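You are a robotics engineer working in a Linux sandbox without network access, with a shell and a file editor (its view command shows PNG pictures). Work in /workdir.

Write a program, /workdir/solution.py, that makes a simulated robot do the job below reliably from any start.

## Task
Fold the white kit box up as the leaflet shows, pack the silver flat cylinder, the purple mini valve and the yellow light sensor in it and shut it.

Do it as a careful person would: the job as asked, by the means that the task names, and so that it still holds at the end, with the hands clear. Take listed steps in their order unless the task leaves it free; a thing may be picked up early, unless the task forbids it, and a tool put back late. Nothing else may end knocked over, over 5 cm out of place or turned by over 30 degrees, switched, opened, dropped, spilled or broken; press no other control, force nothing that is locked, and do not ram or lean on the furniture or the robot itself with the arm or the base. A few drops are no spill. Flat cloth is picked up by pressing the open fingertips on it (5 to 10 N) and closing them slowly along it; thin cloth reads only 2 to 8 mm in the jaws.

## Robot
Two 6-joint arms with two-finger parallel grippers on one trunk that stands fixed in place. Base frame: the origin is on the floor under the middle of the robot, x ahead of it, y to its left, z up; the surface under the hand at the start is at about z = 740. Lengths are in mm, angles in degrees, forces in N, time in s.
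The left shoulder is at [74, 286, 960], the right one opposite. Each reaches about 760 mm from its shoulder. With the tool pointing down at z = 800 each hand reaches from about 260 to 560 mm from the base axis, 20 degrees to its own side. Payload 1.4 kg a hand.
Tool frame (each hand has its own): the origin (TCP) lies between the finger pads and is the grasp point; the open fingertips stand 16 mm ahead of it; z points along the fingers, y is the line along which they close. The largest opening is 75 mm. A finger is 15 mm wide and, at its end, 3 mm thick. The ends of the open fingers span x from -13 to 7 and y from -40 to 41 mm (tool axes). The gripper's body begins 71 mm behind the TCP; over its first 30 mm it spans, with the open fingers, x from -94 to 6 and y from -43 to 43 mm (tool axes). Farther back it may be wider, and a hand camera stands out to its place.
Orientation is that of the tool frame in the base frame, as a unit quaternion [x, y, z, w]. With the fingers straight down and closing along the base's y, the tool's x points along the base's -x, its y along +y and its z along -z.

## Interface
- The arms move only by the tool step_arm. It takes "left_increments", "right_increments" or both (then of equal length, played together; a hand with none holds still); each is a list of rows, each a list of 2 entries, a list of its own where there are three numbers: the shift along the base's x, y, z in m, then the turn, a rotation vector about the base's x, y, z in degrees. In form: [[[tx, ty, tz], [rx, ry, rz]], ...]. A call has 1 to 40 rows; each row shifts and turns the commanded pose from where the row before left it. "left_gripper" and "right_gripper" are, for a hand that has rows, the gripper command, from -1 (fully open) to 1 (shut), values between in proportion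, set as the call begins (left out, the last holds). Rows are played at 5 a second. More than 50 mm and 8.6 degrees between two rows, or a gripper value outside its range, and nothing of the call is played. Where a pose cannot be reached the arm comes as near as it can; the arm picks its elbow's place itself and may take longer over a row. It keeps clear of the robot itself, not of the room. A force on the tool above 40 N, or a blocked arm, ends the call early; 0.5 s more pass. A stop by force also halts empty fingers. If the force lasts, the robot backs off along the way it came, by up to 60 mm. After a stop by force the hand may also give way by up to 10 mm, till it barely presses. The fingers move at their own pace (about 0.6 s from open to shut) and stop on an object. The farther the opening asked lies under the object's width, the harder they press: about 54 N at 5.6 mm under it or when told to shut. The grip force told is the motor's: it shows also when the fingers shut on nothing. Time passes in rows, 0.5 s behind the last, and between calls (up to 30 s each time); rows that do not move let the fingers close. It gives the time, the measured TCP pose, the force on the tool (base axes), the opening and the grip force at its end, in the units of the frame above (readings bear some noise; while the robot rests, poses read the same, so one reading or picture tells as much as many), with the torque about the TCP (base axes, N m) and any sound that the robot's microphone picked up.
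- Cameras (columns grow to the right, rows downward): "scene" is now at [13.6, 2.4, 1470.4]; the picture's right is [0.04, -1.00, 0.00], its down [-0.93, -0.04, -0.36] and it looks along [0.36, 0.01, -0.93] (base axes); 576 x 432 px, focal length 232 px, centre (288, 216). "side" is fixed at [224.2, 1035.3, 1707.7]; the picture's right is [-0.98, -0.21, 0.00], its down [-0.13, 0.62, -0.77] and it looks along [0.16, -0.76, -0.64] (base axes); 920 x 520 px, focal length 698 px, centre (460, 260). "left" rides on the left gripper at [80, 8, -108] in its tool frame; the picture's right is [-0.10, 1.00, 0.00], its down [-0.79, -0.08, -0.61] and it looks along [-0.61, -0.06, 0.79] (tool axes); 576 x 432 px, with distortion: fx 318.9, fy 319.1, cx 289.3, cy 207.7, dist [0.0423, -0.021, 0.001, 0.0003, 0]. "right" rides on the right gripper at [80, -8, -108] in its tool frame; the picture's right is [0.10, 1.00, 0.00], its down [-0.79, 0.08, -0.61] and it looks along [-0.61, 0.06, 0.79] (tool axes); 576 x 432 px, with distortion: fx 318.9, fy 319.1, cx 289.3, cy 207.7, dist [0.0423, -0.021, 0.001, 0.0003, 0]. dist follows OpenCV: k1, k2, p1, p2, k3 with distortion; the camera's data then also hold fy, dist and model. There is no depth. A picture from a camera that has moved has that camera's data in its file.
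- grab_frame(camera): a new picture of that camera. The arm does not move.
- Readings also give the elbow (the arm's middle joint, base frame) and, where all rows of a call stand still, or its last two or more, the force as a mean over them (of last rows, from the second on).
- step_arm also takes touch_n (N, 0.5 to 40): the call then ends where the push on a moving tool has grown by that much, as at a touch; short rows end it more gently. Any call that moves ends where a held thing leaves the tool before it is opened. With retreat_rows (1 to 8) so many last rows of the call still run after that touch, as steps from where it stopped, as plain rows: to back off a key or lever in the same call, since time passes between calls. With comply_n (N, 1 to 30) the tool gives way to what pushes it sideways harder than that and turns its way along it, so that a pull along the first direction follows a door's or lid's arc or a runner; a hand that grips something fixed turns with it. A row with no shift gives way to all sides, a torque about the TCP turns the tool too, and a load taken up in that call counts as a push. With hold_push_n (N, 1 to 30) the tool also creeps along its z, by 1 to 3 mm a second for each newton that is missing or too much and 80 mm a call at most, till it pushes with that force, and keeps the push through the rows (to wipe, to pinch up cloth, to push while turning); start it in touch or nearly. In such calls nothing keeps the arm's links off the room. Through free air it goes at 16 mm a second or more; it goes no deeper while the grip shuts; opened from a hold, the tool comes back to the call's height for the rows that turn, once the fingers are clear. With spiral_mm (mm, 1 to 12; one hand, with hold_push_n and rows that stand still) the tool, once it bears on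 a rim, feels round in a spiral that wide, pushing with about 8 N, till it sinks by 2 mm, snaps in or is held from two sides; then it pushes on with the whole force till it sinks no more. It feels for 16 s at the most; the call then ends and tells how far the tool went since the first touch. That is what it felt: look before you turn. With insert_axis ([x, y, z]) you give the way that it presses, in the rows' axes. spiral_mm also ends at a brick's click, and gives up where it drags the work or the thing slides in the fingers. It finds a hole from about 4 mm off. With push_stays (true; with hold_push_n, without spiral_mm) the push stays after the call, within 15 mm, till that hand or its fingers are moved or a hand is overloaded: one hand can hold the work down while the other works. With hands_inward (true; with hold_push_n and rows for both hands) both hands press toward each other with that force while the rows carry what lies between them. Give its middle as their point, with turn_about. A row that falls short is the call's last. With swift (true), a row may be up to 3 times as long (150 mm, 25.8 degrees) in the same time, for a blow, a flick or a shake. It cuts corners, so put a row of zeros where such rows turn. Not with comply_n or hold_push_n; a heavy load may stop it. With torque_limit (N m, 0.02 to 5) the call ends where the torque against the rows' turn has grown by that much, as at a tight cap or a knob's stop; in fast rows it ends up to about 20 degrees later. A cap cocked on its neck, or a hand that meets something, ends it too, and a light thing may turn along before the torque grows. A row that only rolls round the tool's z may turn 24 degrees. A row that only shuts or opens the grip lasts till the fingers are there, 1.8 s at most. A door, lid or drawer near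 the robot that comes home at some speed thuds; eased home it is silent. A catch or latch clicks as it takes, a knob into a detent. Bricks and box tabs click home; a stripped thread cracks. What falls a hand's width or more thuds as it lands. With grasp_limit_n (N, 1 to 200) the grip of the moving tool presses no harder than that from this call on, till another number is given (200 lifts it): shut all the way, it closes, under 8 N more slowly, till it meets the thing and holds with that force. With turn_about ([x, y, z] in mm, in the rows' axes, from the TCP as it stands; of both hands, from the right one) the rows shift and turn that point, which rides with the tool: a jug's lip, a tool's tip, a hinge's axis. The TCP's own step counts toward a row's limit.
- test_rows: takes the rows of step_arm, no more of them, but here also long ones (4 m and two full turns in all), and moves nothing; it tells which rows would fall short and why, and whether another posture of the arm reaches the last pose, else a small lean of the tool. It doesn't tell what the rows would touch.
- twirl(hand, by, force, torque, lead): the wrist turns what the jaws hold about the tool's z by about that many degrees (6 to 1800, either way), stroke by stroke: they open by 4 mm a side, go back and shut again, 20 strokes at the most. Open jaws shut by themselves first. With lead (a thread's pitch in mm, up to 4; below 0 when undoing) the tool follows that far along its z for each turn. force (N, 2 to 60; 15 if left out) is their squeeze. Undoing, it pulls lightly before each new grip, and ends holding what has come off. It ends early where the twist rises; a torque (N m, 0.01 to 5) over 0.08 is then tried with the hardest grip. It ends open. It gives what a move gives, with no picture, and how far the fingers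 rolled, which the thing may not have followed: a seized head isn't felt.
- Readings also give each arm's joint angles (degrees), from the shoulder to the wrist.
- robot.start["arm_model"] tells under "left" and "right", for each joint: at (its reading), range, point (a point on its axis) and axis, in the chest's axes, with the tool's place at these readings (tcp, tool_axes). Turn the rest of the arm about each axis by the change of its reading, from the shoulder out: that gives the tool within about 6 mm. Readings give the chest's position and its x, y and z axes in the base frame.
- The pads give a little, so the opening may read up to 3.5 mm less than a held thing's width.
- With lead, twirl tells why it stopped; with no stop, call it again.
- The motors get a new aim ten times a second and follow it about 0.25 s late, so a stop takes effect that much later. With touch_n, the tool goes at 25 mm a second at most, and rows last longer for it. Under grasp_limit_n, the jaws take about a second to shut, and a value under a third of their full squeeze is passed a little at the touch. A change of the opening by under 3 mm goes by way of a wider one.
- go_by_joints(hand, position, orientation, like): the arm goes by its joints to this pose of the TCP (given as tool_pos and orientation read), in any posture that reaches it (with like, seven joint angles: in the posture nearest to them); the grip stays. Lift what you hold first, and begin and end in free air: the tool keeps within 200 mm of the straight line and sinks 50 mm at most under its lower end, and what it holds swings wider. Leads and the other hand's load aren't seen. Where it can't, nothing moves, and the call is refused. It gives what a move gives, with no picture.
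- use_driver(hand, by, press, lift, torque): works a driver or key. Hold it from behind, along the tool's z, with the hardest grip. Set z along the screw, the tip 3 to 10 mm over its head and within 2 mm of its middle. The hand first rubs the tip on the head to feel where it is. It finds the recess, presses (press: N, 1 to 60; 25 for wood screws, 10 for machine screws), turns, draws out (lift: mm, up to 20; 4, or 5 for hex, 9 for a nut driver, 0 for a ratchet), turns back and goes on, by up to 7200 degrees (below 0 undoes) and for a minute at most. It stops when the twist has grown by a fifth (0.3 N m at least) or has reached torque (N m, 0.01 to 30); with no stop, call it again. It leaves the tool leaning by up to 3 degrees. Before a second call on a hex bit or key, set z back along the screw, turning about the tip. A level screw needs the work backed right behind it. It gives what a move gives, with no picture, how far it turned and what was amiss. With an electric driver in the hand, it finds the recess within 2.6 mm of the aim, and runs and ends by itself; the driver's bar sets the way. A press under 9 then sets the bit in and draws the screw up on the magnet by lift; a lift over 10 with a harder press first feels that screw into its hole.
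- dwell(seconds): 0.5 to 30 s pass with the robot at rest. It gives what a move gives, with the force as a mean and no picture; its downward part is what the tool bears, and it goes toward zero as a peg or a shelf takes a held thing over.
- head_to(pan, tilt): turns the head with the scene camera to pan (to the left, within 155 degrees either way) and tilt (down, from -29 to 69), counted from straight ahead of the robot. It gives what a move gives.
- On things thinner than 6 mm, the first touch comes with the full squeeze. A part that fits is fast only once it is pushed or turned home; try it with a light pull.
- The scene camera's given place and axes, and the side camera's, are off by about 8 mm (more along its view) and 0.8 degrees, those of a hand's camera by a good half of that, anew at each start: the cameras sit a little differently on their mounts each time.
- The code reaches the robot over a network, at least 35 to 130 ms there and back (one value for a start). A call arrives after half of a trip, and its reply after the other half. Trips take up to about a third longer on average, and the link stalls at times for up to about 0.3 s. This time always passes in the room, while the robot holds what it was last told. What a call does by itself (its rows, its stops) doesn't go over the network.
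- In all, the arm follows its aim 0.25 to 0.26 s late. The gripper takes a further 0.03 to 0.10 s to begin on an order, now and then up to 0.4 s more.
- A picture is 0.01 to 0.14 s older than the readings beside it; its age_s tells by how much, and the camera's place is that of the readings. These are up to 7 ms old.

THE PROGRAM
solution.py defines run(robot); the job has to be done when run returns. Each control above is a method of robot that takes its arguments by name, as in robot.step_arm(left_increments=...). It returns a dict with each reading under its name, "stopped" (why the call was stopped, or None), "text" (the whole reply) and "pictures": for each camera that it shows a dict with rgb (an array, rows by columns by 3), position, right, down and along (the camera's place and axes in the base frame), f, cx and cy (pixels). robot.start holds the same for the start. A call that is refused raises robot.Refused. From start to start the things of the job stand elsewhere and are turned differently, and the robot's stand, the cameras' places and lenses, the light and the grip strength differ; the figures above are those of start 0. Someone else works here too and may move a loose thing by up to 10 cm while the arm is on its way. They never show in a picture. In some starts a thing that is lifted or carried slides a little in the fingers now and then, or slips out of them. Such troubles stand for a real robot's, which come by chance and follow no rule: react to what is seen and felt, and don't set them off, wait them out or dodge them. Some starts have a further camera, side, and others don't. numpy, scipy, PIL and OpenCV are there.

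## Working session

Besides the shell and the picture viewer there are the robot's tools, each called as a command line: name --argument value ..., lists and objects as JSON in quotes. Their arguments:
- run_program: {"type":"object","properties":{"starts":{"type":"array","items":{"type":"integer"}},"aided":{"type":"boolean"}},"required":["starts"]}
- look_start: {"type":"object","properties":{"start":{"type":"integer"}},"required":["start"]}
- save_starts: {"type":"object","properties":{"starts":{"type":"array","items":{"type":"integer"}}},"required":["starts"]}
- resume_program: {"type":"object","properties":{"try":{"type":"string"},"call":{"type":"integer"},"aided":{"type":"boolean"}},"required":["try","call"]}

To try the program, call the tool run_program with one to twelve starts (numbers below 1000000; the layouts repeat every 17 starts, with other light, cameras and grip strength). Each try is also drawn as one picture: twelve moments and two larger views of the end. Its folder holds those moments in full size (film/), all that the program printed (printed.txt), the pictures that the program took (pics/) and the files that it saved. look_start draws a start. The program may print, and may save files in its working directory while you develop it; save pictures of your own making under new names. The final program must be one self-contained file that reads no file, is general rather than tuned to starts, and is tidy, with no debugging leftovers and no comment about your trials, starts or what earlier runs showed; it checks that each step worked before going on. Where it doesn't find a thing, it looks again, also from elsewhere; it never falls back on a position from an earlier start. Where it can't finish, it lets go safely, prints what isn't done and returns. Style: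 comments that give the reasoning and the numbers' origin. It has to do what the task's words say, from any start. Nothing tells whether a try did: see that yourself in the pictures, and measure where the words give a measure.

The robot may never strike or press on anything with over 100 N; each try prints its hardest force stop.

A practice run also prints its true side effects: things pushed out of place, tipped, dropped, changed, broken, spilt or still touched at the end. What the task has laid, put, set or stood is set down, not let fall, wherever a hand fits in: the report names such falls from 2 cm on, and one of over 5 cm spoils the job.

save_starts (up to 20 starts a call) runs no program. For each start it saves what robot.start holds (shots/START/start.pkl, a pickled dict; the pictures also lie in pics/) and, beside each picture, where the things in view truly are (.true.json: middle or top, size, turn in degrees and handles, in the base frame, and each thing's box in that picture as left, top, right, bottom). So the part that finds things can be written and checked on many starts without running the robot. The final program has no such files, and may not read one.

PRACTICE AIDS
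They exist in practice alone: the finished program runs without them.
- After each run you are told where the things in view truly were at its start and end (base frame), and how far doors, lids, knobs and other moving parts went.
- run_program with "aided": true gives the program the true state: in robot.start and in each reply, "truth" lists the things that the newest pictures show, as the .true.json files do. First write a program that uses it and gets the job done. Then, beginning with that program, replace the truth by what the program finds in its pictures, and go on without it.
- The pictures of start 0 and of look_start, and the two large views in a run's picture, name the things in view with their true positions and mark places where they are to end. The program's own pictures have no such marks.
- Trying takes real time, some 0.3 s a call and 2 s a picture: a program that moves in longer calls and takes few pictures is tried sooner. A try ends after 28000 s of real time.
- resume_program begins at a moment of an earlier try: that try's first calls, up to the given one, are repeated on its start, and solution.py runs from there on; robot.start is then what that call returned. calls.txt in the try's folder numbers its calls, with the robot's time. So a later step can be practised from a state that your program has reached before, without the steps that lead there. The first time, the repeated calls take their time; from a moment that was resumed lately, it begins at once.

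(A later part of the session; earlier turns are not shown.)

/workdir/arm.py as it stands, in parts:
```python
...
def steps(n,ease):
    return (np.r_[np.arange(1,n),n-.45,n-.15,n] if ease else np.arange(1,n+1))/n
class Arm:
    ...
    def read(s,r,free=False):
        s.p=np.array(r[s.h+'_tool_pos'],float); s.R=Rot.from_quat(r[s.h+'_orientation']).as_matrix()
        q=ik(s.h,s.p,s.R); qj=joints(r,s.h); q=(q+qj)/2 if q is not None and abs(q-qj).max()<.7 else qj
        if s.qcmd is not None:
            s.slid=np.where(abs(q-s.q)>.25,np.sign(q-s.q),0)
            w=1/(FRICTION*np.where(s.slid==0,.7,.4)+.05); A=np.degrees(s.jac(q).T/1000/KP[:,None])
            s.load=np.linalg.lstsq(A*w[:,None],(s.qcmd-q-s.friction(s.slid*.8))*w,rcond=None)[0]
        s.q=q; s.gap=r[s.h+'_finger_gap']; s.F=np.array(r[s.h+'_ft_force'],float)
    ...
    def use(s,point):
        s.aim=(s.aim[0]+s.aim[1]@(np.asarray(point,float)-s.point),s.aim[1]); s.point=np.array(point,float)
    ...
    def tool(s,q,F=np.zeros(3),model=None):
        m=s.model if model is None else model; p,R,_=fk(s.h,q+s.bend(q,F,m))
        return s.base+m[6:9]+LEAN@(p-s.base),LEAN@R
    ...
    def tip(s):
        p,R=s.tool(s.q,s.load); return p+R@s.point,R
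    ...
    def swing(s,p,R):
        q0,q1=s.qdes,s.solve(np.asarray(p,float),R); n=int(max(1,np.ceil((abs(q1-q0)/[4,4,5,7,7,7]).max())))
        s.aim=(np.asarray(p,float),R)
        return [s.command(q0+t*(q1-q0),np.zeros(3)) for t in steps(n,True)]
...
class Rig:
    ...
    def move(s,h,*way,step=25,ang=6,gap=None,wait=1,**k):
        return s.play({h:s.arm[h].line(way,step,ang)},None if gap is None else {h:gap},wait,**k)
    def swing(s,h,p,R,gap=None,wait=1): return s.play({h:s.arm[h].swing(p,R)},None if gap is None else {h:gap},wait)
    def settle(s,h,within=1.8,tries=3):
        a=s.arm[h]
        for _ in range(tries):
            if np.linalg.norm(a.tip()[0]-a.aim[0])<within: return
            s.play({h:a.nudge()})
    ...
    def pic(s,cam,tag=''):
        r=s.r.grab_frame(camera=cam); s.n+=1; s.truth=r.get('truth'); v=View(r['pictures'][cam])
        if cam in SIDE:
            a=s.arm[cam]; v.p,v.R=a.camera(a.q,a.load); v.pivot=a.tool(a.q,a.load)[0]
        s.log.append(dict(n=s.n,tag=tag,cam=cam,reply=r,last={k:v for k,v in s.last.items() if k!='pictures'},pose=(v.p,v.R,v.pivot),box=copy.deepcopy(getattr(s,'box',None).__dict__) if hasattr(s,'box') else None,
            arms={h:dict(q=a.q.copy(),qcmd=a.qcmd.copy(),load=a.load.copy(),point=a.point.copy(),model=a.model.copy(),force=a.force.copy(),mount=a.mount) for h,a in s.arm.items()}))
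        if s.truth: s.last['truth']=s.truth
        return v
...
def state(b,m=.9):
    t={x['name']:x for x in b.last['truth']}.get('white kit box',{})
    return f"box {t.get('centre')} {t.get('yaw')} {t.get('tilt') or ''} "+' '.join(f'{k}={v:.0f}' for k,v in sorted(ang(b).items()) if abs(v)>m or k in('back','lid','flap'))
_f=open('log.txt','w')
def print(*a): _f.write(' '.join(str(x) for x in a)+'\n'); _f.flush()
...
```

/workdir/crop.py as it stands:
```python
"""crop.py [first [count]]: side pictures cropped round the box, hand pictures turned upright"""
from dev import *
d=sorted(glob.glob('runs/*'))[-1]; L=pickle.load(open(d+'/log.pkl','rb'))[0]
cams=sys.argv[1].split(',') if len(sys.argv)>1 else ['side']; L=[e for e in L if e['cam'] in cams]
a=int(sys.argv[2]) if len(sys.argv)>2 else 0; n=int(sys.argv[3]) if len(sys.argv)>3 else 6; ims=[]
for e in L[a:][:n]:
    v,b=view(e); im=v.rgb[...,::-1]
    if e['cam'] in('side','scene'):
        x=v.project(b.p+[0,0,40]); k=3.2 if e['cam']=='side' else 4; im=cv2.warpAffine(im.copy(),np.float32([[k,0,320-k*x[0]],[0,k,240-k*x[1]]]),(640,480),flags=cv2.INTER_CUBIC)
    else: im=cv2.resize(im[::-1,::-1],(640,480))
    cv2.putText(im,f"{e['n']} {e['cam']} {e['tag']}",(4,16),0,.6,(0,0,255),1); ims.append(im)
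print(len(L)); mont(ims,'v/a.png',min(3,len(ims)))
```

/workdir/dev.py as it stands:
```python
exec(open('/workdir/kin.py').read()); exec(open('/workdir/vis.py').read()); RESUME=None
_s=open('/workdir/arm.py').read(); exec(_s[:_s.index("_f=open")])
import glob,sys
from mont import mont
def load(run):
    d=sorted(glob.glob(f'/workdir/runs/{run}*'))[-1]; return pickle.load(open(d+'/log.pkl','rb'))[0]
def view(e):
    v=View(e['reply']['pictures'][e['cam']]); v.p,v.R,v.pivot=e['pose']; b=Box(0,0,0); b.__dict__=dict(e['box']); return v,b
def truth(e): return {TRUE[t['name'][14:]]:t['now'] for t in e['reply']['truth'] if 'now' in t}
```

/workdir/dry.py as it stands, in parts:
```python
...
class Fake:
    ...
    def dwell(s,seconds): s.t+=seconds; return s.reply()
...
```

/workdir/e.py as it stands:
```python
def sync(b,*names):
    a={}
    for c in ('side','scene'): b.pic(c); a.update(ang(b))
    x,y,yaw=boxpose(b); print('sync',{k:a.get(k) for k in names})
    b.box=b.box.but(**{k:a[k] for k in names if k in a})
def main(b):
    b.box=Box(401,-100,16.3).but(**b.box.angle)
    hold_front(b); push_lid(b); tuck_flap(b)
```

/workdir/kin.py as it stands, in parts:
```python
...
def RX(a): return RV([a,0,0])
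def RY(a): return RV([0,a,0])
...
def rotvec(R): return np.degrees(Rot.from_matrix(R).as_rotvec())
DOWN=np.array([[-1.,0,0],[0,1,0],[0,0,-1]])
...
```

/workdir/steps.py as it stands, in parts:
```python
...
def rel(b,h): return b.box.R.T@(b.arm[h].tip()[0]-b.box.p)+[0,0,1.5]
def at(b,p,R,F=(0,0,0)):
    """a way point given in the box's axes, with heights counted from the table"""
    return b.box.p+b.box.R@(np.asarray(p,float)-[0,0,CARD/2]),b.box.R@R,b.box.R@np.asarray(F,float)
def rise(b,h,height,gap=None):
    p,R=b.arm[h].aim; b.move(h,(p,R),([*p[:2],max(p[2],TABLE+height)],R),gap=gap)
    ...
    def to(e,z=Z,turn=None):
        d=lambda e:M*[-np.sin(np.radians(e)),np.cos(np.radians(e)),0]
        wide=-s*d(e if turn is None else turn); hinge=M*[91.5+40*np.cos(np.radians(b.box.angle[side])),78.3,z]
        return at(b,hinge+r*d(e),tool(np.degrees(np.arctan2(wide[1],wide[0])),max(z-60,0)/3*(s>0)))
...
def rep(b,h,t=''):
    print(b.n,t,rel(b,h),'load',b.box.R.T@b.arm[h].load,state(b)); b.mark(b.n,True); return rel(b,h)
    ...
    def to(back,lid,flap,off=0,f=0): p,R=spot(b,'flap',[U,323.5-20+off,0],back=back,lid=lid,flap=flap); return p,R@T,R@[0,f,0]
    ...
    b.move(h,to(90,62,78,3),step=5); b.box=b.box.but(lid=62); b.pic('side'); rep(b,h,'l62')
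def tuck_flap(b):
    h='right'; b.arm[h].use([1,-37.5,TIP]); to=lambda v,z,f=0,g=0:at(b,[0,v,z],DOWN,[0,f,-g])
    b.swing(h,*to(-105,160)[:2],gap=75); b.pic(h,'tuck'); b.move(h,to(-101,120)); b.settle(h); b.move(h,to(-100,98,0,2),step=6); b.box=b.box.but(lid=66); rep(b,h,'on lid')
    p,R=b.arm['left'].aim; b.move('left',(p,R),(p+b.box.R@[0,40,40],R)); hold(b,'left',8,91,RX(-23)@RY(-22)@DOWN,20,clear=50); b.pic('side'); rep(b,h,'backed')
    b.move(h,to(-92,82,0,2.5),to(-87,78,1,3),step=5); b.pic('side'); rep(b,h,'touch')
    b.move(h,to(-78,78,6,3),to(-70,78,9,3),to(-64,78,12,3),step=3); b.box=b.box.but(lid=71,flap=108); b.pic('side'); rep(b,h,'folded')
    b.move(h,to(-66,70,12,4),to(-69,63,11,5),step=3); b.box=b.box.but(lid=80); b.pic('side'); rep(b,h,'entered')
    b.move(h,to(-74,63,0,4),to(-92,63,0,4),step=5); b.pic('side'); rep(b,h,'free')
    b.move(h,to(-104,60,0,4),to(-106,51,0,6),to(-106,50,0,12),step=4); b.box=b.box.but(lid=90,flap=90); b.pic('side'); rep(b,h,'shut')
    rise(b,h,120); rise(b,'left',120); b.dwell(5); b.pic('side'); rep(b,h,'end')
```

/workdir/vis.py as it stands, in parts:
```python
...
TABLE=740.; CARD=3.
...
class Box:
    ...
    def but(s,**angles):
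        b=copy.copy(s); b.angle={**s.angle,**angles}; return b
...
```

```bash
cd /workdir && ./lg && python3 crop.py side 0 12
```

```text
352 held [-10 -74 53] F[0 1 -12] box [401, -100, 741] 16.0 bear-=91 fear+=90 flap=52 front=90 inner=98 lid=11 side+=89 side-=89 top=82 wing+=90 wing-=89
357 behind [2 220 79] F[0 6 0] back=28 inner=97
359 upright [-2 45 126] F[0 0 -1] back=90 bear+=90 lid=25
361 l54 [-3 13 100] F[0 1 -1] lid=54
364 l62 [-3 6 90] F[0 1 -1] lid=62
369 on lid [-2 -99 95] F[0 0 -2] box [400, -99, 741] 16.0 lid=67
376 held [7 99 0] F[0 -1 -22] lid=68
377 backed [-1 -98 93] F[0 0 -3] 
379 touch [0 -83 71] F[0 0 -2] box [400, -97, 741] 16.0 lid=78
381 folded [1 -62 75] F[0 12 -2] box [399, -89, 744] 17.0 back=86 bear+=89 bear-=89 flap=72 lid=81
383 entered [2 -65 69] F[0 10 -12] box [399, -89, 741] 17.0 flap=71 lid=82
385 free [4 -87 60] F[0 -1 -4] box [403, -101, 741] 17.0 back=90 bear+=90 bear-=90 flap=53 lid=84 wing+=89
387 shut [3 -91 52] F[0 -3 -15] box [404, -104, 741] 17.0 flap=36 lid=86
391 end [1 -106 118] F[0 0 2] box [403, -115, 741] 16.0 back=83 bear+=89 bear-=89 flap=47 lid=64

10
```

```bash
cd /workdir && python3 crop.py side 0 9
```

```text
10
```

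View /workdir/v/a.png

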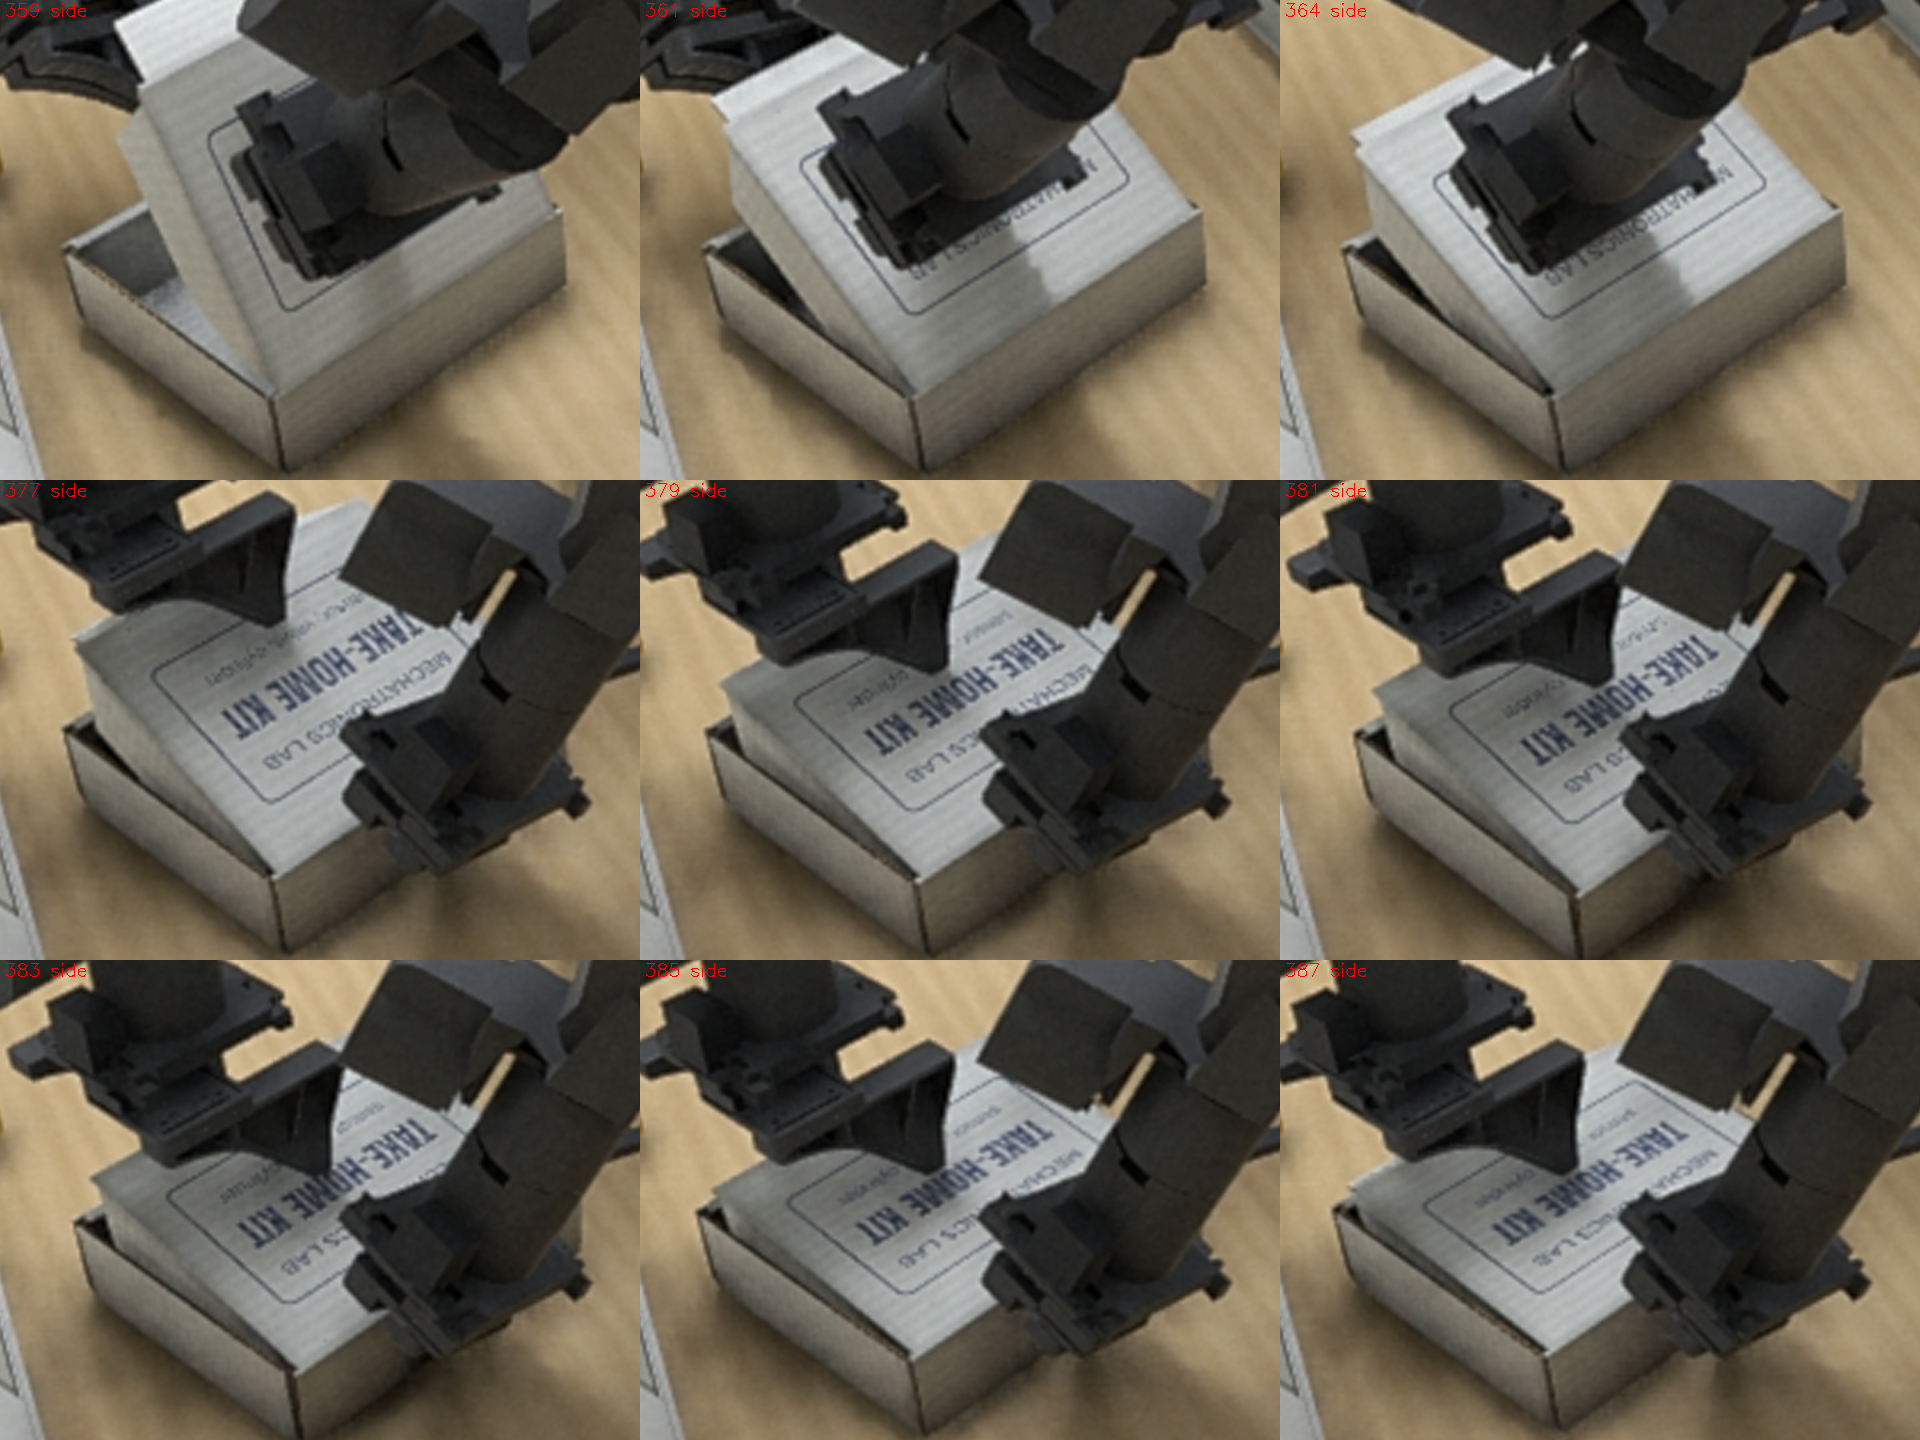

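```bash
cd /workdir && python3 - <<'E'
s=open('/workdir/steps.py').read()
s=s[:s.index("def tuck_flap")]+'''def tuck_flap(b):
    h='right'; b.arm[h].use([1,-37.5,TIP]); O=np.zeros(3); to=lambda v,z,f=0,g=0:at(b,O+[0,v,z],DOWN,[0,f,-g])
    b.swing(h,*to(-105,160)[:2],gap=75); b.pic(h,'tuck'); b.move(h,to(-101,120)); b.settle(h); b.move(h,to(-100,98,0,1.3),step=6); b.box=b.box.but(lid=66); rep(b,h,'on lid')
    l='left'; p,R=b.arm[l].aim; R=RX(-16)@RY(-22)@DOWN; b.arm[l].use([1,0,TIP]); b.move(l,b.arm[l].aim,(p+b.box.R@[0,50,25],b.arm[l].aim[1]),at(b,[8,115,50],R),at(b,[8,95,10],R)); b.settle(l)
    b.move(l,at(b,[8,90,3],R),step=4); b.settle(l); b.move(l,at(b,[8,90,0],R,[0,0,-4]),at(b,[8,90,0],R,[0,-2,-15]),step=4); O[1]=rep(b,l,'stop')[1]-90; b.pic('side'); rep(b,h,'backed')
    b.move(h,to(-94,90,0,1.3),to(-89,86,.5,1.4),step=5); b.pic('side'); rep(b,h,'touch')
    b.move(h,to(-80,85,3.5,2.2),to(-70,84,6,2.8),to(-60,84,8,3.3),step=3); b.box=b.box.but(lid=67,flap=110); b.pic('side'); rep(b,h,'folded')
    b.move(h,to(-63,74,8,3.3),to(-67,64,8,3.5),step=3); b.box=b.box.but(lid=80); b.pic('side'); rep(b,h,'entered')
    b.move(h,to(-72,63,0,3),to(-92,63,0,3),step=5); b.pic('side'); rep(b,h,'free')
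    b.move(h,to(-104,60,0,4),to(-106,51,0,6),to(-106,50,0,12),step=4); b.box=b.box.but(lid=90,flap=90); b.pic('side'); rep(b,h,'shut')
    rise(b,h,120); rise(b,'left',120); b.dwell(5); b.pic('side'); rep(b,h,'end')
'''
open('/workdir/steps.py','w').write(s)
s=open('/workdir/e.py').read()
s=s[:s.index('def main')]+'''def main(b):
    tuck_flap(b)
'''
open('/workdir/e.py','w').write(s)
E
./mk 050 364 && python3 dry.py
```

```text
on lid       joint  13  arms  26  hands  32  plate 124  table 101  far 454 
stop         joint  27  arms  21  hands  84  plate  49  table  16  far 454  l:finger/back l:finger/lid
touch        joint  27  arms  56  hands  72  plate  49  table  16  far 457  l:finger/back l:finger/lid
folded       joint  29  arms  -6! hands  43  plate  49  table  16  far 450  l:finger/back l:finger/lid r:finger/flap r:finger/lid
entered      joint  32  arms  -1! hands  44  plate  49  table  16  far 462  l:finger/back l:finger/lid
free         joint  33  arms  26  hands  68  plate  49  table  16  far 470  l:finger/back l:finger/lid
shut         joint  34  arms  70  hands  78  plate  49  table  16  far 480  l:finger/back l:finger/lid
end          joint  21  arms  60  hands  74  plate  49  table  16  far 445  l:finger/back l:finger/lid
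time 36runs/050_start9
```

```bash
cd /workdir && python3 - <<'E'
s=open('/workdir/steps.py').read()
s=s.replace("R=RX(-16)@RY(-22)@DOWN; b.arm[l].use([1,0,TIP]); b.move(l,b.arm[l].aim,(p+b.box.R@[0,50,25],b.arm[l].aim[1]),at(b,[8,115,50],R),at(b,[8,95,10],R)); b.settle(l)",
"R=tool(-90,41); b.arm[l].use([-5,0,TIP]); b.move(l,b.arm[l].aim,(p+b.box.R@[0,50,25],b.arm[l].aim[1]),at(b,[0,120,90],b.box.R.T@b.arm[l].aim[1])); b.swing(l,*at(b,[0,120,50],R)[:2],gap=50); b.move(l,at(b,[0,96,16],R)); b.settle(l)")
s=s.replace("b.move(l,at(b,[8,90,3],R),step=4); b.settle(l); b.move(l,at(b,[8,90,0],R,[0,0,-4]),at(b,[8,90,0],R,[0,-2,-15]),step=4); O[1]=rep(b,l,'stop')[1]-90","b.move(l,at(b,[0,88,11],R),step=4); b.settle(l); b.move(l,at(b,[0,88,7.5],R,[0,0,-4]),at(b,[0,88,7.5],R,[0,-2,-15]),step=4); O[1]=rep(b,l,'stop')[1]-88")
open('/workdir/steps.py','w').write(s)
E
./mk 050 364 && python3 dry.py
```

```text
on lid       joint  13  arms  26  hands  32  plate 124  table 101  far 454 
stop         joint  27  arms  21  hands  66  plate  88  table  18  far 454 
touch        joint  27  arms  96  hands  52  plate 129  table  18  far 457 
folded       joint  29  arms  27  hands  25  plate 129  table  18  far 450  r:finger/flap r:finger/lid
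entered      joint  32  arms  31  hands  23  plate 129  table  18  far 462 
free         joint  33  arms  59  hands  48  plate 129  table  18  far 470 
shut         joint  34  arms 110  hands  61  plate 129  table  18  far 480 
end          joint  21  arms  79  hands  70  plate 129  table  18  far 445 
time 40runs/050_start9
```

resume_program --try "050_start9" --call 364 --aided true

```text
start 9: the program ran to its end; ended at 930 s after 29 calls; force stops 0; side effects: kit box lid is still touched; picture: runs/051_start9/film.png
truly, at the start (base frame, mm): white kit box middle [349.0, -75.0, 741.0], turned 2.0 degrees; silver flat cylinder middle [301.0, 320.0, 749.0], turned -109.0 degrees; white kit box inside top [349.0, -74.0, 743.0], turned 2.0 degrees; purple mini valve middle [376.0, -560.0, 749.0], turned -61.0 degrees; yellow light sensor middle [538.0, -286.0, 749.0], turned 55.0 degrees; white kit box inner wall middle [354.0, -235.0, 741.0], turned to 0.0 degrees (shut 90.0, open 0.0); white kit box left back ear middle [230.0, 26.0, 741.0], turned to 0.0 degrees (shut 90.0, open 0.0); white kit box wall top middle [353.0, -209.0, 741.0], turned to -0.0 degrees (shut 90.0, open 0.0); white kit box front wall middle [352.0, -181.0, 741.0], turned to -0.0 degrees (shut 90.0, open 0.0); white kit box back wall middle [346.0, 30.0, 741.0], turned to -0.0 degrees (shut 90.0, open 0.0); white kit box left lid wing middle [237.0, 131.0, 741.0], turned to 0.0 degrees (shut 90.0, open 0.0); white kit box left side middle [233.0, -79.0, 741.0], turned to 0.0 degrees (shut 90.0, open 0.0); white kit box left front ear middle [237.0, -186.0, 741.0], turned to -0.0 degrees (shut 90.0, open 0.0); white kit box lid middle [343.0, 131.0, 741.0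], turned to 0.0 degrees (shut 90.0, open 0.0); white kit box right front ear middle [468.0, -179.0, 741.0], turned to -0.0 degrees (shut 90.0, open 0.0); white kit box right back ear middle [461.0, 33.0, 741.0], turned to 0.0 degrees (shut 90.0, open 0.0)
truly, at the end (base frame, mm): white kit box middle [409.0, -127.0, 741.0], turned 17.0 degrees; silver flat cylinder middle [301.0, 320.0, 749.0], turned -109.0 degrees; yellow light sensor middle [538.0, -286.0, 749.0], turned 55.0 degrees; white kit box lid flap middle [424.0, -177.0, 871.0], turned to 63.4 degrees (shut 90.0, open 0.0); white kit box lid middle [401.0, -101.0, 835.0], turned to 61.5 degrees (shut 90.0, open 0.0); white kit box wall top middle [431.0, -202.0, 790.0], turned to 81.9 degrees (shut 90.0, open 0.0); white kit box right lid wing middle [489.0, -89.0, 822.0], turned to 89.5 degrees (shut 90.0, open 0.0); white kit box back wall middle [385.0, -46.0, 765.0], turned to 81.8 degrees (shut 90.0, open 0.0); white kit box inner wall middle [430.0, -199.0, 767.0], turned to 97.1 degrees (shut 90.0, open 0.0); white kit box front wall middle [432.0, -206.0, 766.0], turned to 89.5 degrees (shut 90.0, open 0.0); white kit box left lid wing middle [321.0, -139.0, 822.0], turned to 88.8 degrees (shut 90.0, open 0.0); white kit box right back ear middle [449.0, -33.0, 766.0], turned to 88.9 degrees (shut 90.0, open 0.0); white kit box left back ear middle [325.0, -70.0, 766.0], turned to 89.3 degrees (shut 90.0, open 0.0); white kit box right side middle [497.0, -101.0, 766.0], turned to 88.9 degrees (shut 90.0, open 0.0); white kit box left side middle [321.0, -153.0, 766.0], turned to 89.4 degrees (shut 90.0, open 0.0); box leaflet middle [664.0, -14.0, 873.0], turned -97.0 degrees
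truly, parts that move: white kit box inner wall turns from 90 (shut) to 0 (open) degrees: 0 at the start, 0 to 97.6 on the way, 97.1 at the end; white kit box left back ear turns from 90 (shut) to 0 (open) degrees: 0 at the start, 0 to 90.9 on the way, 89.3 at the end; white kit box wall top turns from 90 (shut) to 0 (open) degrees: -0 at the start, -0 to 81.9 on the way, 81.9 at the end; white kit box front wall turns from 90 (shut) to 0 (open) degrees: -0 at the start, -0 to 89.6 on the way, 89.5 at the end; white kit box back wall turns from 90 (shut) to 0 (open) degrees: -0 at the start, -0 to 90.5 on the way, 81.8 at the end; white kit box left lid wing turns from 90 (shut) to 0 (open) degrees: 0 at the start, 0 to 89.1 on the way, 88.8 at the end; white kit box left side turns from 90 (shut) to 0 (open) degrees: 0 at the start, 0 to 89.5 on the way, 89.4 at the end; white kit box left front ear turns from 90 (shut) to 0 (open) degrees: -0 at the start, -0 to -0 on the way, -0 at the end
```

```bash
cd /workdir && ./lg && python3 crop.py side 0 9
```

```text
368 on lid [0 -102 97] F[0 0 -2] box [401, -99, 741] 16.0 back=90 bear+=90 bear-=91 flap=52 front=90 inner=97 lid=67 side+=89 top=82 wing+=90 wing-=89
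378 stop [0 90 9] F[0 -2 -14] 
379 backed [0 -100 95] F[0 0 -3] 
381 touch [0 -88 84] F[0 1 -2] box [400, -98, 741] 16.0 lid=72
383 folded [1 -58 80] F[0 8 0] box [400, -94, 741] 16.0 back=89 flap=112 lid=70
385 entered [1 -61 69] F[1 7 -5] flap=110 lid=75
387 free [3 -69 63] F[0 -4 -4] box [402, -99, 741] 17.0 back=90 flap=108 lid=76
389 shut [2 -73 45] F[0 -5 -10] box [405, -107, 741] 17.0 back=87 bear+=89 bear-=89 flap=106 lid=88
393 end [1 -107 118] F[1 0 3] box [409, -127, 741] 17.0 back=82 flap=63 lid=62

7
```

View /workdir/v/a.png

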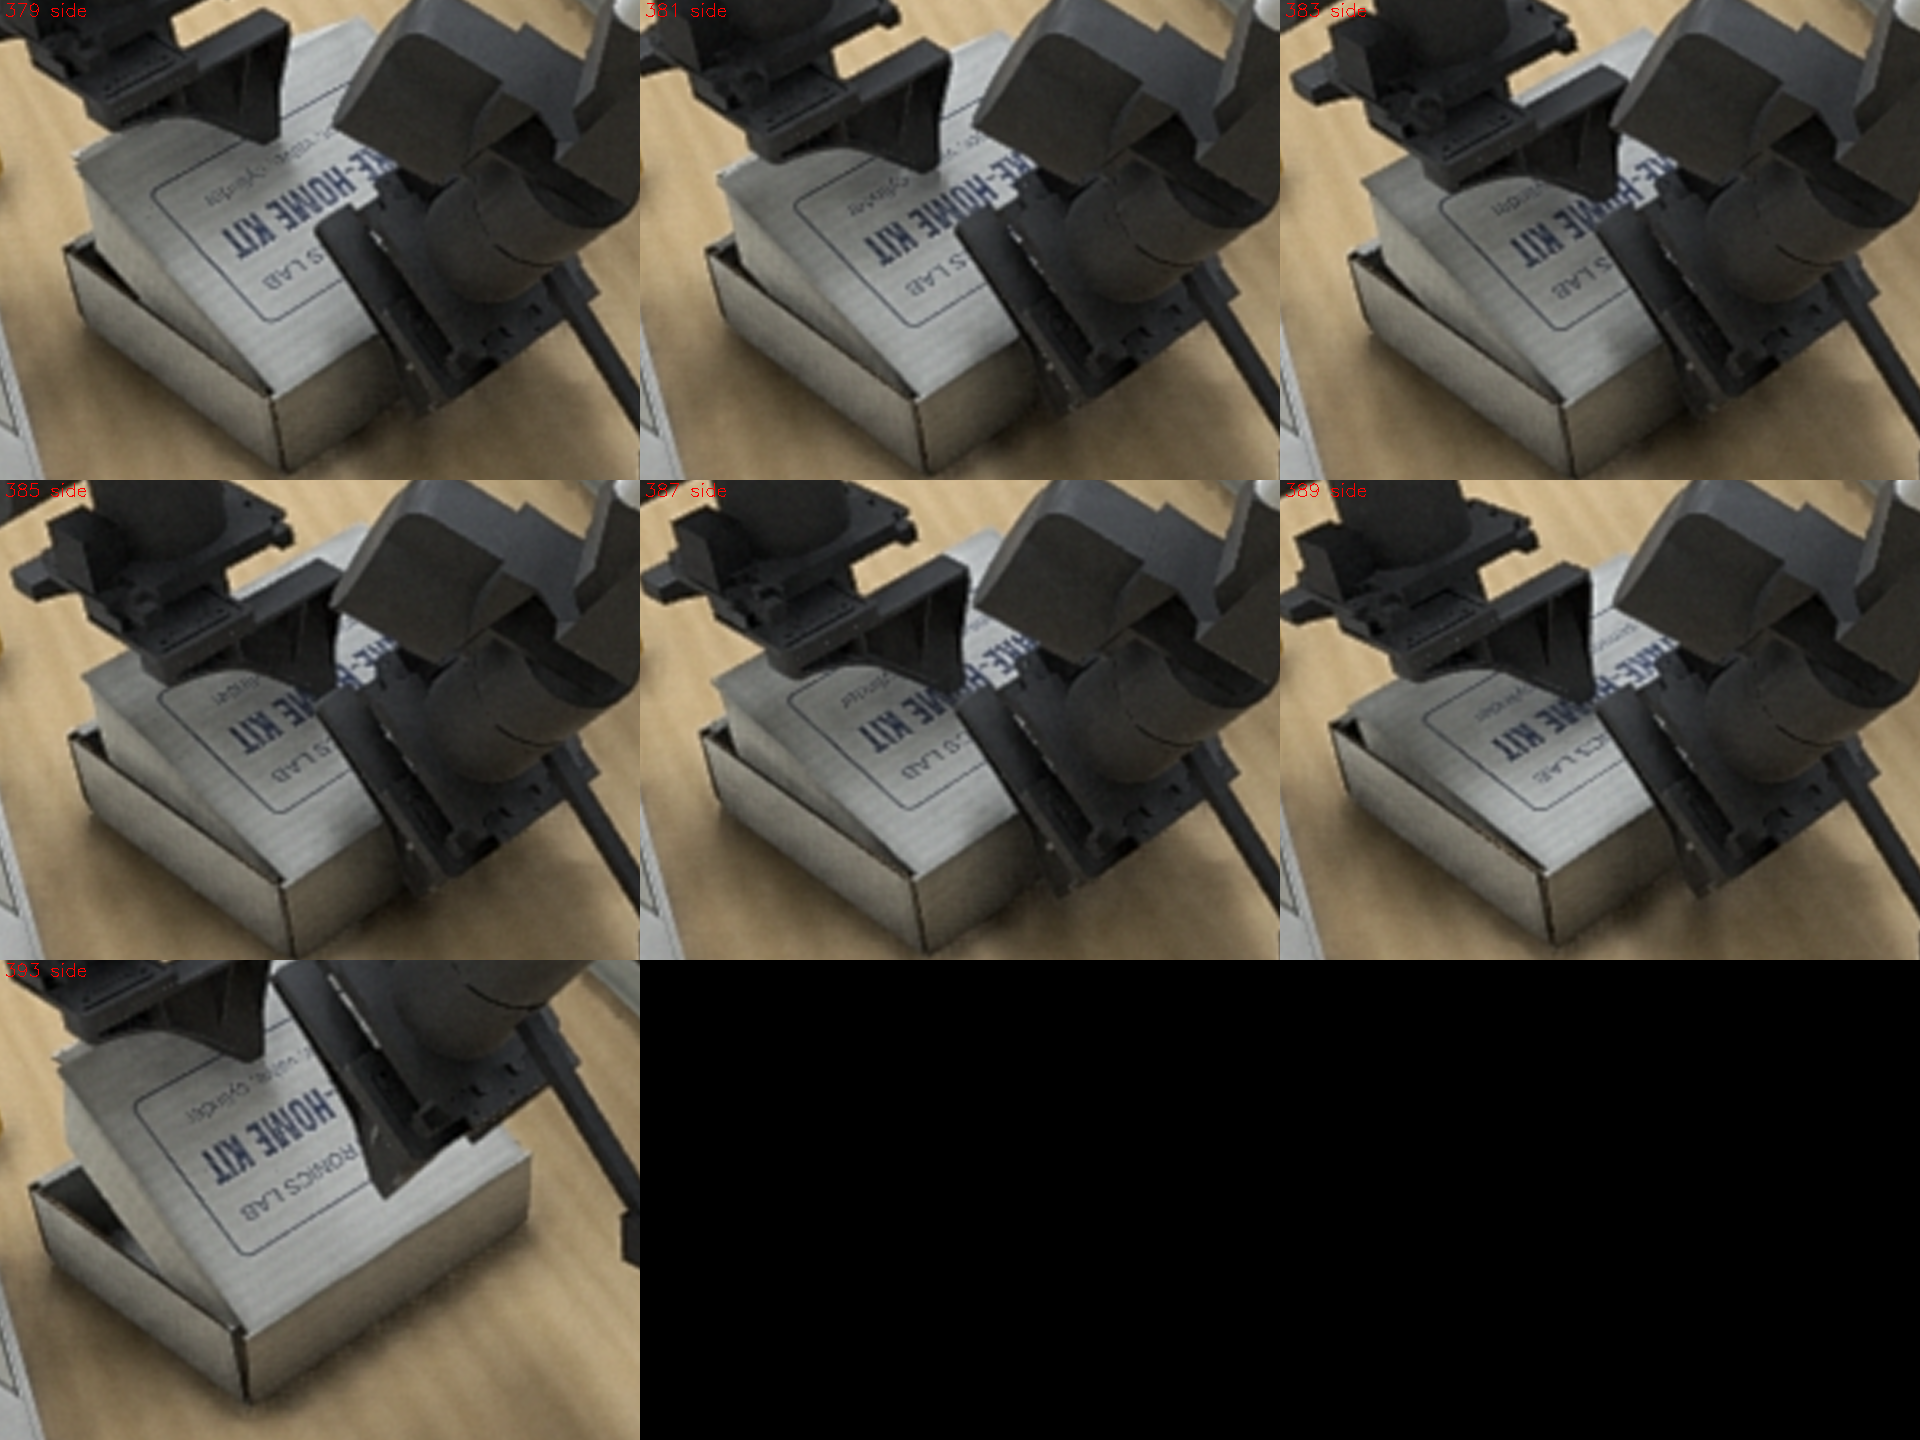

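```bash
cd /workdir && python3 - <<'E'
s=open('/workdir/steps.py').read()
i=s.index("    b.move(h,to(-94,90,0,1.3)")
s=s[:i]+'''    b.move(h,to(-90,95,0,1.3,4),to(-85,89,.5,1.4,4),step=5); b.pic('side'); rep(b,h,'touch')
    b.move(h,to(-78,87,4,2.2,3),to(-70,85,7,2.8,2),to(-61,84,9,3.3),step=3); b.box=b.box.but(lid=67,flap=110); b.pic('side'); rep(b,h,'folded')
    b.move(h,to(-65,72,9,4.5),to(-70,59,8,5),step=3); b.box=b.box.but(lid=80); b.pic('side'); rep(b,h,'entered')
    b.arm[h].use([1,-37.5,TIP]); b.move(h,to(-85,59,0,5),gap=75,step=5,wait=2); b.pic('side'); rep(b,h,'free')
    b.move(h,to(-86,51,0,7),to(-86,50,0,14),step=3); b.box=b.box.but(lid=90,flap=90); b.pic('side'); rep(b,h,'shut')
    rise(b,h,120); rise(b,'left',120); b.dwell(5); b.pic('side'); rep(b,h,'end'); b.dwell(30); b.pic('side'); rep(b,h,'later')
'''
s=s.replace("h='right'; b.arm[h].use([1,-37.5,TIP]); O=np.zeros(3); to=lambda v,z,f=0,g=0:at(b,O+[0,v,z],DOWN,[0,f,-g])","h='right'; G=60; b.arm[h].use([1,-G/2,TIP]); O=np.zeros(3); to=lambda v,z,f=0,g=0,t=0:at(b,O+[0,v,z],RX(t)@DOWN,[0,f,-g])")
s=s.replace("b.swing(h,*to(-105,160)[:2],gap=75); b.pic(h,'tuck'); b.move(h,to(-101,120)); b.settle(h); b.move(h,to(-100,98,0,1.3),step=6)","b.swing(h,*to(-105,160)[:2],gap=G); b.pic(h,'tuck'); b.move(h,to(-101,125,t=4)); b.settle(h); b.move(h,to(-99,102,0,1.3,4),step=6)")
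open('/workdir/steps.py','w').write(s)
E
./mk 050 364 && python3 dry.py
```

```text
on lid       joint  13  arms  38  hands  50  plate 124  table 101  far 454 
stop         joint  26  arms  33  hands  86  plate  88  table  18  far 454 
touch        joint  26  arms 102  hands  70  plate 129  table  18  far 457 
folded       joint  29  arms  34  hands  40  plate 129  table  18  far 450  r:finger/flap
entered      joint  32  arms  37  hands  40  plate 129  table  18  far 465  r:finger/lid
free         joint  35  arms  78  hands  40  plate 129  table  18  far 470 
shut         joint  36  arms  91  hands  41  plate 129  table  18  far 474 
end          joint  21  arms  59  hands  52  plate 129  table  18  far 439 
time 69runs/050_start9
```

resume_program --try "050_start9" --call 364 --aided true

```text
start 9: the program ran to its end; ended at 959 s after 30 calls; force stops 0; side effects: kit box lid is still touched; picture: runs/052_start9/film.png
truly, at the start (base frame, mm): white kit box middle [349.0, -75.0, 741.0], turned 2.0 degrees; silver flat cylinder middle [301.0, 320.0, 749.0], turned -109.0 degrees; white kit box inside top [349.0, -74.0, 743.0], turned 2.0 degrees; purple mini valve middle [376.0, -560.0, 749.0], turned -61.0 degrees; yellow light sensor middle [538.0, -286.0, 749.0], turned 55.0 degrees; white kit box inner wall middle [354.0, -235.0, 741.0], turned to 0.0 degrees (shut 90.0, open 0.0); white kit box left back ear middle [230.0, 26.0, 741.0], turned to 0.0 degrees (shut 90.0, open 0.0); white kit box wall top middle [353.0, -209.0, 741.0], turned to -0.0 degrees (shut 90.0, open 0.0); white kit box front wall middle [352.0, -181.0, 741.0], turned to -0.0 degrees (shut 90.0, open 0.0); white kit box back wall middle [346.0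, 30.0, 741.0], turned to -0.0 degrees (shut 90.0, open 0.0); white kit box left lid wing middle [237.0, 131.0, 741.0], turned to 0.0 degrees (shut 90.0, open 0.0); white kit box left side middle [233.0, -79.0, 741.0], turned to 0.0 degrees (shut 90.0, open 0.0); white kit box left front ear middle [237.0, -186.0, 741.0], turned to -0.0 degrees (shut 90.0, open 0.0); white kit box lid middle [343.0, 131.0, 741.0], turned to 0.0 degrees (shut 90.0, open 0.0); white kit box right front ear middle [468.0, -179.0, 741.0], turned to -0.0 degrees (shut 90.0, open 0.0); white kit box right back ear middle [461.0, 33.0, 741.0], turned to 0.0 degrees (shut 90.0, open 0.0)
truly, at the end (base frame, mm): white kit box middle [404.0, -111.0, 741.0], turned 16.0 degrees; silver flat cylinder middle [301.0, 320.0, 749.0], turned -109.0 degrees; purple mini valve middle [376.0, -560.0, 749.0], turned -61.0 degrees; yellow light sensor middle [538.0, -286.0, 749.0], turned 55.0 degrees; white kit box lid flap middle [417.0, -158.0, 875.0], turned to 64.6 degrees (shut 90.0, open 0.0); white kit box lid middle [396.0, -83.0, 836.0], turned to 60.8 degrees (shut 90.0, open 0.0); white kit box wall top middle [426.0, -186.0, 790.0], turned to 81.9 degrees (shut 90.0, open 0.0); white kit box right lid wing middle [483.0, -72.0, 824.0], turned to 89.7 degrees (shut 90.0, open 0.0); white kit box back wall middle [380.0, -29.0, 765.0], turned to 81.0 degrees (shut 90.0, open 0.0); white kit box inner wall middle [425.0, -182.0, 767.0], turned to 97.1 degrees (shut 90.0, open 0.0); white kit box left lid wing middle [316.0, -121.0, 824.0], turned to 89.0 degrees (shut 90.0, open 0.0); white kit box front wall middle [427.0, -189.0, 766.0], turned to 89.5 degrees (shut 90.0, open 0.0); white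 kit box right back ear middle [444.0, -17.0, 766.0], turned to 88.8 degrees (shut 90.0, open 0.0); white kit box right side middle [492.0, -85.0, 766.0], turned to 88.8 degrees (shut 90.0, open 0.0); white kit box left side middle [316.0, -137.0, 766.0], turned to 89.4 degrees (shut 90.0, open 0.0); box leaflet middle [664.0, -14.0, 873.0], turned -97.0 degrees
truly, parts that move: white kit box inner wall turns from 90 (shut) to 0 (open) degrees: 0 at the start, 0 to 97.1 on the way, 97.1 at the end; white kit box left back ear turns from 90 (shut) to 0 (open) degrees: 0 at the start, 0 to 90.9 on the way, 90.9 at the end; white kit box wall top turns from 90 (shut) to 0 (open) degrees: -0 at the start, -0 to 81.9 on the way, 81.9 at the end; white kit box front wall turns from 90 (shut) to 0 (open) degrees: -0 at the start, -0 to 89.5 on the way, 89.5 at the end; white kit box back wall turns from 90 (shut) to 0 (open) degrees: -0 at the start, -0 to 90.5 on the way, 81 at the end; white kit box left lid wing turns from 90 (shut) to 0 (open) degrees: 0 at the start, 0 to 89.1 on the way, 89 at the end; white kit box left side turns from 90 (shut) to 0 (open) degrees: 0 at the start, 0 to 89.4 on the way, 89.4 at the end; white kit box left front ear turns from 90 (shut) to 0 (open) degrees: -0 at the start, -0 to -0 on the way, -0 at the end
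```

```bash
cd /workdir && ./lg && python3 crop.py side 0 9
```

```text
368 on lid [0 -98 99] F[0 0 -2] box [401, -100, 741] 16.0 back=90 flap=52 front=90 inner=97 lid=66 side+=89 side-=89 wing+=90 wing-=89
377 stop [2 88 9] F[0 -2 -16] 
378 backed [0.5 -97.6 97.7] load [-0.5 -0. -4.4] box None None back=90 flap=52 front=90 inner=97 lid=66 side+=89 side-=89 wing+=90 wing-=89
380 touch [0.5 -84.8 86.1] load [-0.1 0.9 -1.9] box None None back=90 flap=55 front=90 inner=97 lid=70 side+=89 side-=89 wing+=90 wing-=89
382 folded [2.1 -57.8 81.5] load [0.1 8.2 -2.6] box None None back=89 flap=114 front=90 inner=97 lid=70 side+=89 side-=89 wing+=90 wing-=89
384 entered [1.8 -60. 70.5] load [0.7 4.7 -10.8] box None None back=89 flap=112 front=90 inner=97 lid=75 side+=89 side-=89 wing+=90 wing-=89
386 free [3.6 -66.7 57.2] load [0.6 -2.9 -3.2] box None None back=90 flap=104 front=90 inner=97 lid=80 side+=89 side-=89 wing+=90 wing-=89
388 shut [2.6 -62.9 43.9] load [0.4 -4.1 -11.5] box None None back=89 flap=104 front=90 lid=87 side+=89 side-=89 wing+=90 wing-=89
392 end [2 -88 117] F[1 0 3] box [404, -111, 741] 16.0 back=82 bear+=89 flap=65 lid=62 top=82
394 later [3 -87 121] F[0 -1 -2] back=81 lid=61

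8
```

```bash
cd /workdir && python3 - <<'E'
s=open('/workdir/steps.py').read()
i=s.index("    b.move(h,to(-65,72,9,4.5)")
s=s[:i]+'''    tuck2(b)
def tuck2(b):
    h='right'; a=b.arm[h]; H=b.box.p+b.box.R@[0,86,48]; p,R=a.tip(); turn=np.degrees((rel(b,h)[2]-60)/140); p0,R0=a.aim; F=a.force
    about=lambda t:(lambda Q:(H+Q@(p0+(p-p0)*[0,0,1]-H),Q@R0,Q@F))(b.box.R@RX(t)@b.box.R.T)
    tilt=lambda:print('   tilt',rotvec(b.box.R.T@a.tip()[1]@DOWN.T))
    tilt(); b.move(h,about(turn),step=3,ang=1.5); b.box=b.box.but(lid=78); b.pic('side'); rep(b,h,'entered'); tilt()
    a.use([1,30,TIP]); p,R=a.tip(); a.point=np.array([1,37.5,TIP]); a.aim=(p-R@[0,-7.5,0],R); down=np.array([0,0,-1.])
    b.move(h,(p,R,2.4*down),gap=75,step=2,wait=3); b.pic('side'); rep(b,h,'free'); tilt()
    R=b.box.R@RX(-3)@DOWN; b.move(h,(p,R,3*down),ang=3); b.pic('side'); rep(b,h,'level'); tilt()
    p[2]=TABLE+51; b.move(h,(p,R,6*down),(p,R,14*down),step=3); b.box=b.box.but(lid=90,flap=90); b.pic('side'); rep(b,h,'shut'); tilt()
    rise(b,h,120); rise(b,'left',120); b.dwell(5); b.pic('side'); rep(b,h,'end'); b.dwell(30); b.pic('side'); rep(b,h,'later')
'''
open('/workdir/steps.py','w').write(s)
s=open('/workdir/e.py').read()
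s=s[:s.index('def main')]+'''def main(b):
    tuck2(b)
'''
open('/workdir/e.py','w').write(s)
s=open('/workdir/arm.py').read()
s=s.replace("""    return f"box {t.get('centre')} {t.get('yaw')}""","""    return f"box {t.get('centre',[0])} {t.get('yaw')}""")
open('/workdir/arm.py','w').write(s)
E
./mk 052 382 && python3 dry.py
```

```text
entered      joint  32  arms  42  hands  47  plate 127  table  18  far 470 
free         joint  34  arms  70  hands  48  plate 127  table  18  far 475 
level        joint  30  arms  93  hands  32  plate 127  table  18  far 460 
shut         joint  35  arms  87  hands  30  plate 127  table  18  far 468 
end          joint  19  arms  45  hands  45  plate 127  table  18  far 434 
time 49runs/052_start9
```

resume_program --try "052_start9" --call 382 --aided true

```text
start 9: the program ran to its end; ended at 961 s after 14 calls; force stops 0; side effects: none; picture: runs/053_start9/film.png
truly, at the start (base frame, mm): white kit box middle [349.0, -75.0, 741.0], turned 2.0 degrees; silver flat cylinder middle [301.0, 320.0, 749.0], turned -109.0 degrees; white kit box inside top [349.0, -74.0, 743.0], turned 2.0 degrees; purple mini valve middle [376.0, -560.0, 749.0], turned -61.0 degrees; yellow light sensor middle [538.0, -286.0, 749.0], turned 55.0 degrees; white kit box inner wall middle [354.0, -235.0, 741.0], turned to 0.0 degrees (shut 90.0, open 0.0); white kit box left back ear middle [230.0, 26.0, 741.0], turned to 0.0 degrees (shut 90.0, open 0.0); white kit box wall top middle [353.0, -209.0, 741.0], turned to -0.0 degrees (shut 90.0, open 0.0); white kit box front wall middle [352.0, -181.0, 741.0], turned to -0.0 degrees (shut 90.0, open 0.0); white kit box back wall middle [346.0, 30.0, 741.0], turned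 to -0.0 degrees (shut 90.0, open 0.0); white kit box left lid wing middle [237.0, 131.0, 741.0], turned to 0.0 degrees (shut 90.0, open 0.0); white kit box left side middle [233.0, -79.0, 741.0], turned to 0.0 degrees (shut 90.0, open 0.0); white kit box left front ear middle [237.0, -186.0, 741.0], turned to -0.0 degrees (shut 90.0, open 0.0); white kit box lid middle [343.0, 131.0, 741.0], turned to 0.0 degrees (shut 90.0, open 0.0); white kit box right front ear middle [468.0, -179.0, 741.0], turned to -0.0 degrees (shut 90.0, open 0.0); white kit box right back ear middle [461.0, 33.0, 741.0], turned to 0.0 degrees (shut 90.0, open 0.0)
truly, at the end (base frame, mm): silver flat cylinder middle [301.0, 320.0, 749.0], turned -109.0 degrees; white kit box inside top [402.0, -102.0, 743.0], turned 16.0 degrees; purple mini valve middle [376.0, -560.0, 749.0], turned -61.0 degrees; yellow light sensor middle [538.0, -286.0, 749.0], turned 55.0 degrees; white kit box wall top middle [425.0, -178.0, 790.0], turned to 82.5 degrees (shut 90.0, open 0.0); white kit box lid middle [401.0, -97.0, 786.0], turned to 94.8 degrees (shut 90.0, open 0.0); white kit box back wall middle [379.0, -24.0, 766.0], turned to 87.6 degrees (shut 90.0, open 0.0); white kit box inner wall middle [424.0, -175.0, 767.0], turned to 97.1 degrees (shut 90.0, open 0.0); white kit box lid flap middle [423.0, -171.0, 763.0], turned to 84.3 degrees (shut 90.0, open 0.0); white kit box front wall middle [426.0, -182.0, 766.0], turned to 89.5 degrees (shut 90.0, open 0.0); white kit box right lid wing middle [485.0, -74.0, 768.0], turned to 89.7 degrees (shut 90.0, open 0.0); white kit box right side middle [491.0, -77.0, 766.0], turned to 89.7 degrees (shut 90.0, open 0.0); white kit box left side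 middle [315.0, -129.0, 766.0], turned to 89.7 degrees (shut 90.0, open 0.0); box leaflet middle [664.0, -14.0, 873.0], turned -97.0 degrees
truly, parts that move: white kit box inner wall turns from 90 (shut) to 0 (open) degrees: 0 at the start, 0 to 97.1 on the way, 97.1 at the end; white kit box left back ear turns from 90 (shut) to 0 (open) degrees: 0 at the start, 0 to 90.9 on the way, 89.4 at the end; white kit box wall top turns from 90 (shut) to 0 (open) degrees: -0 at the start, -0 to 82.5 on the way, 82.5 at the end; white kit box front wall turns from 90 (shut) to 0 (open) degrees: -0 at the start, -0 to 89.5 on the way, 89.5 at the end; white kit box back wall turns from 90 (shut) to 0 (open) degrees: -0 at the start, -0 to 90.5 on the way, 87.6 at the end; white kit box left lid wing turns from 90 (shut) to 0 (open) degrees: 0 at the start, 0 to 89.1 on the way, 89.1 at the end; white kit box left side turns from 90 (shut) to 0 (open) degrees: 0 at the start, 0 to 89.7 on the way, 89.7 at the end; white kit box left front ear turns from 90 (shut) to 0 (open) degrees: -0 at the start, -0 to -0 on the way, -0 at the end
```

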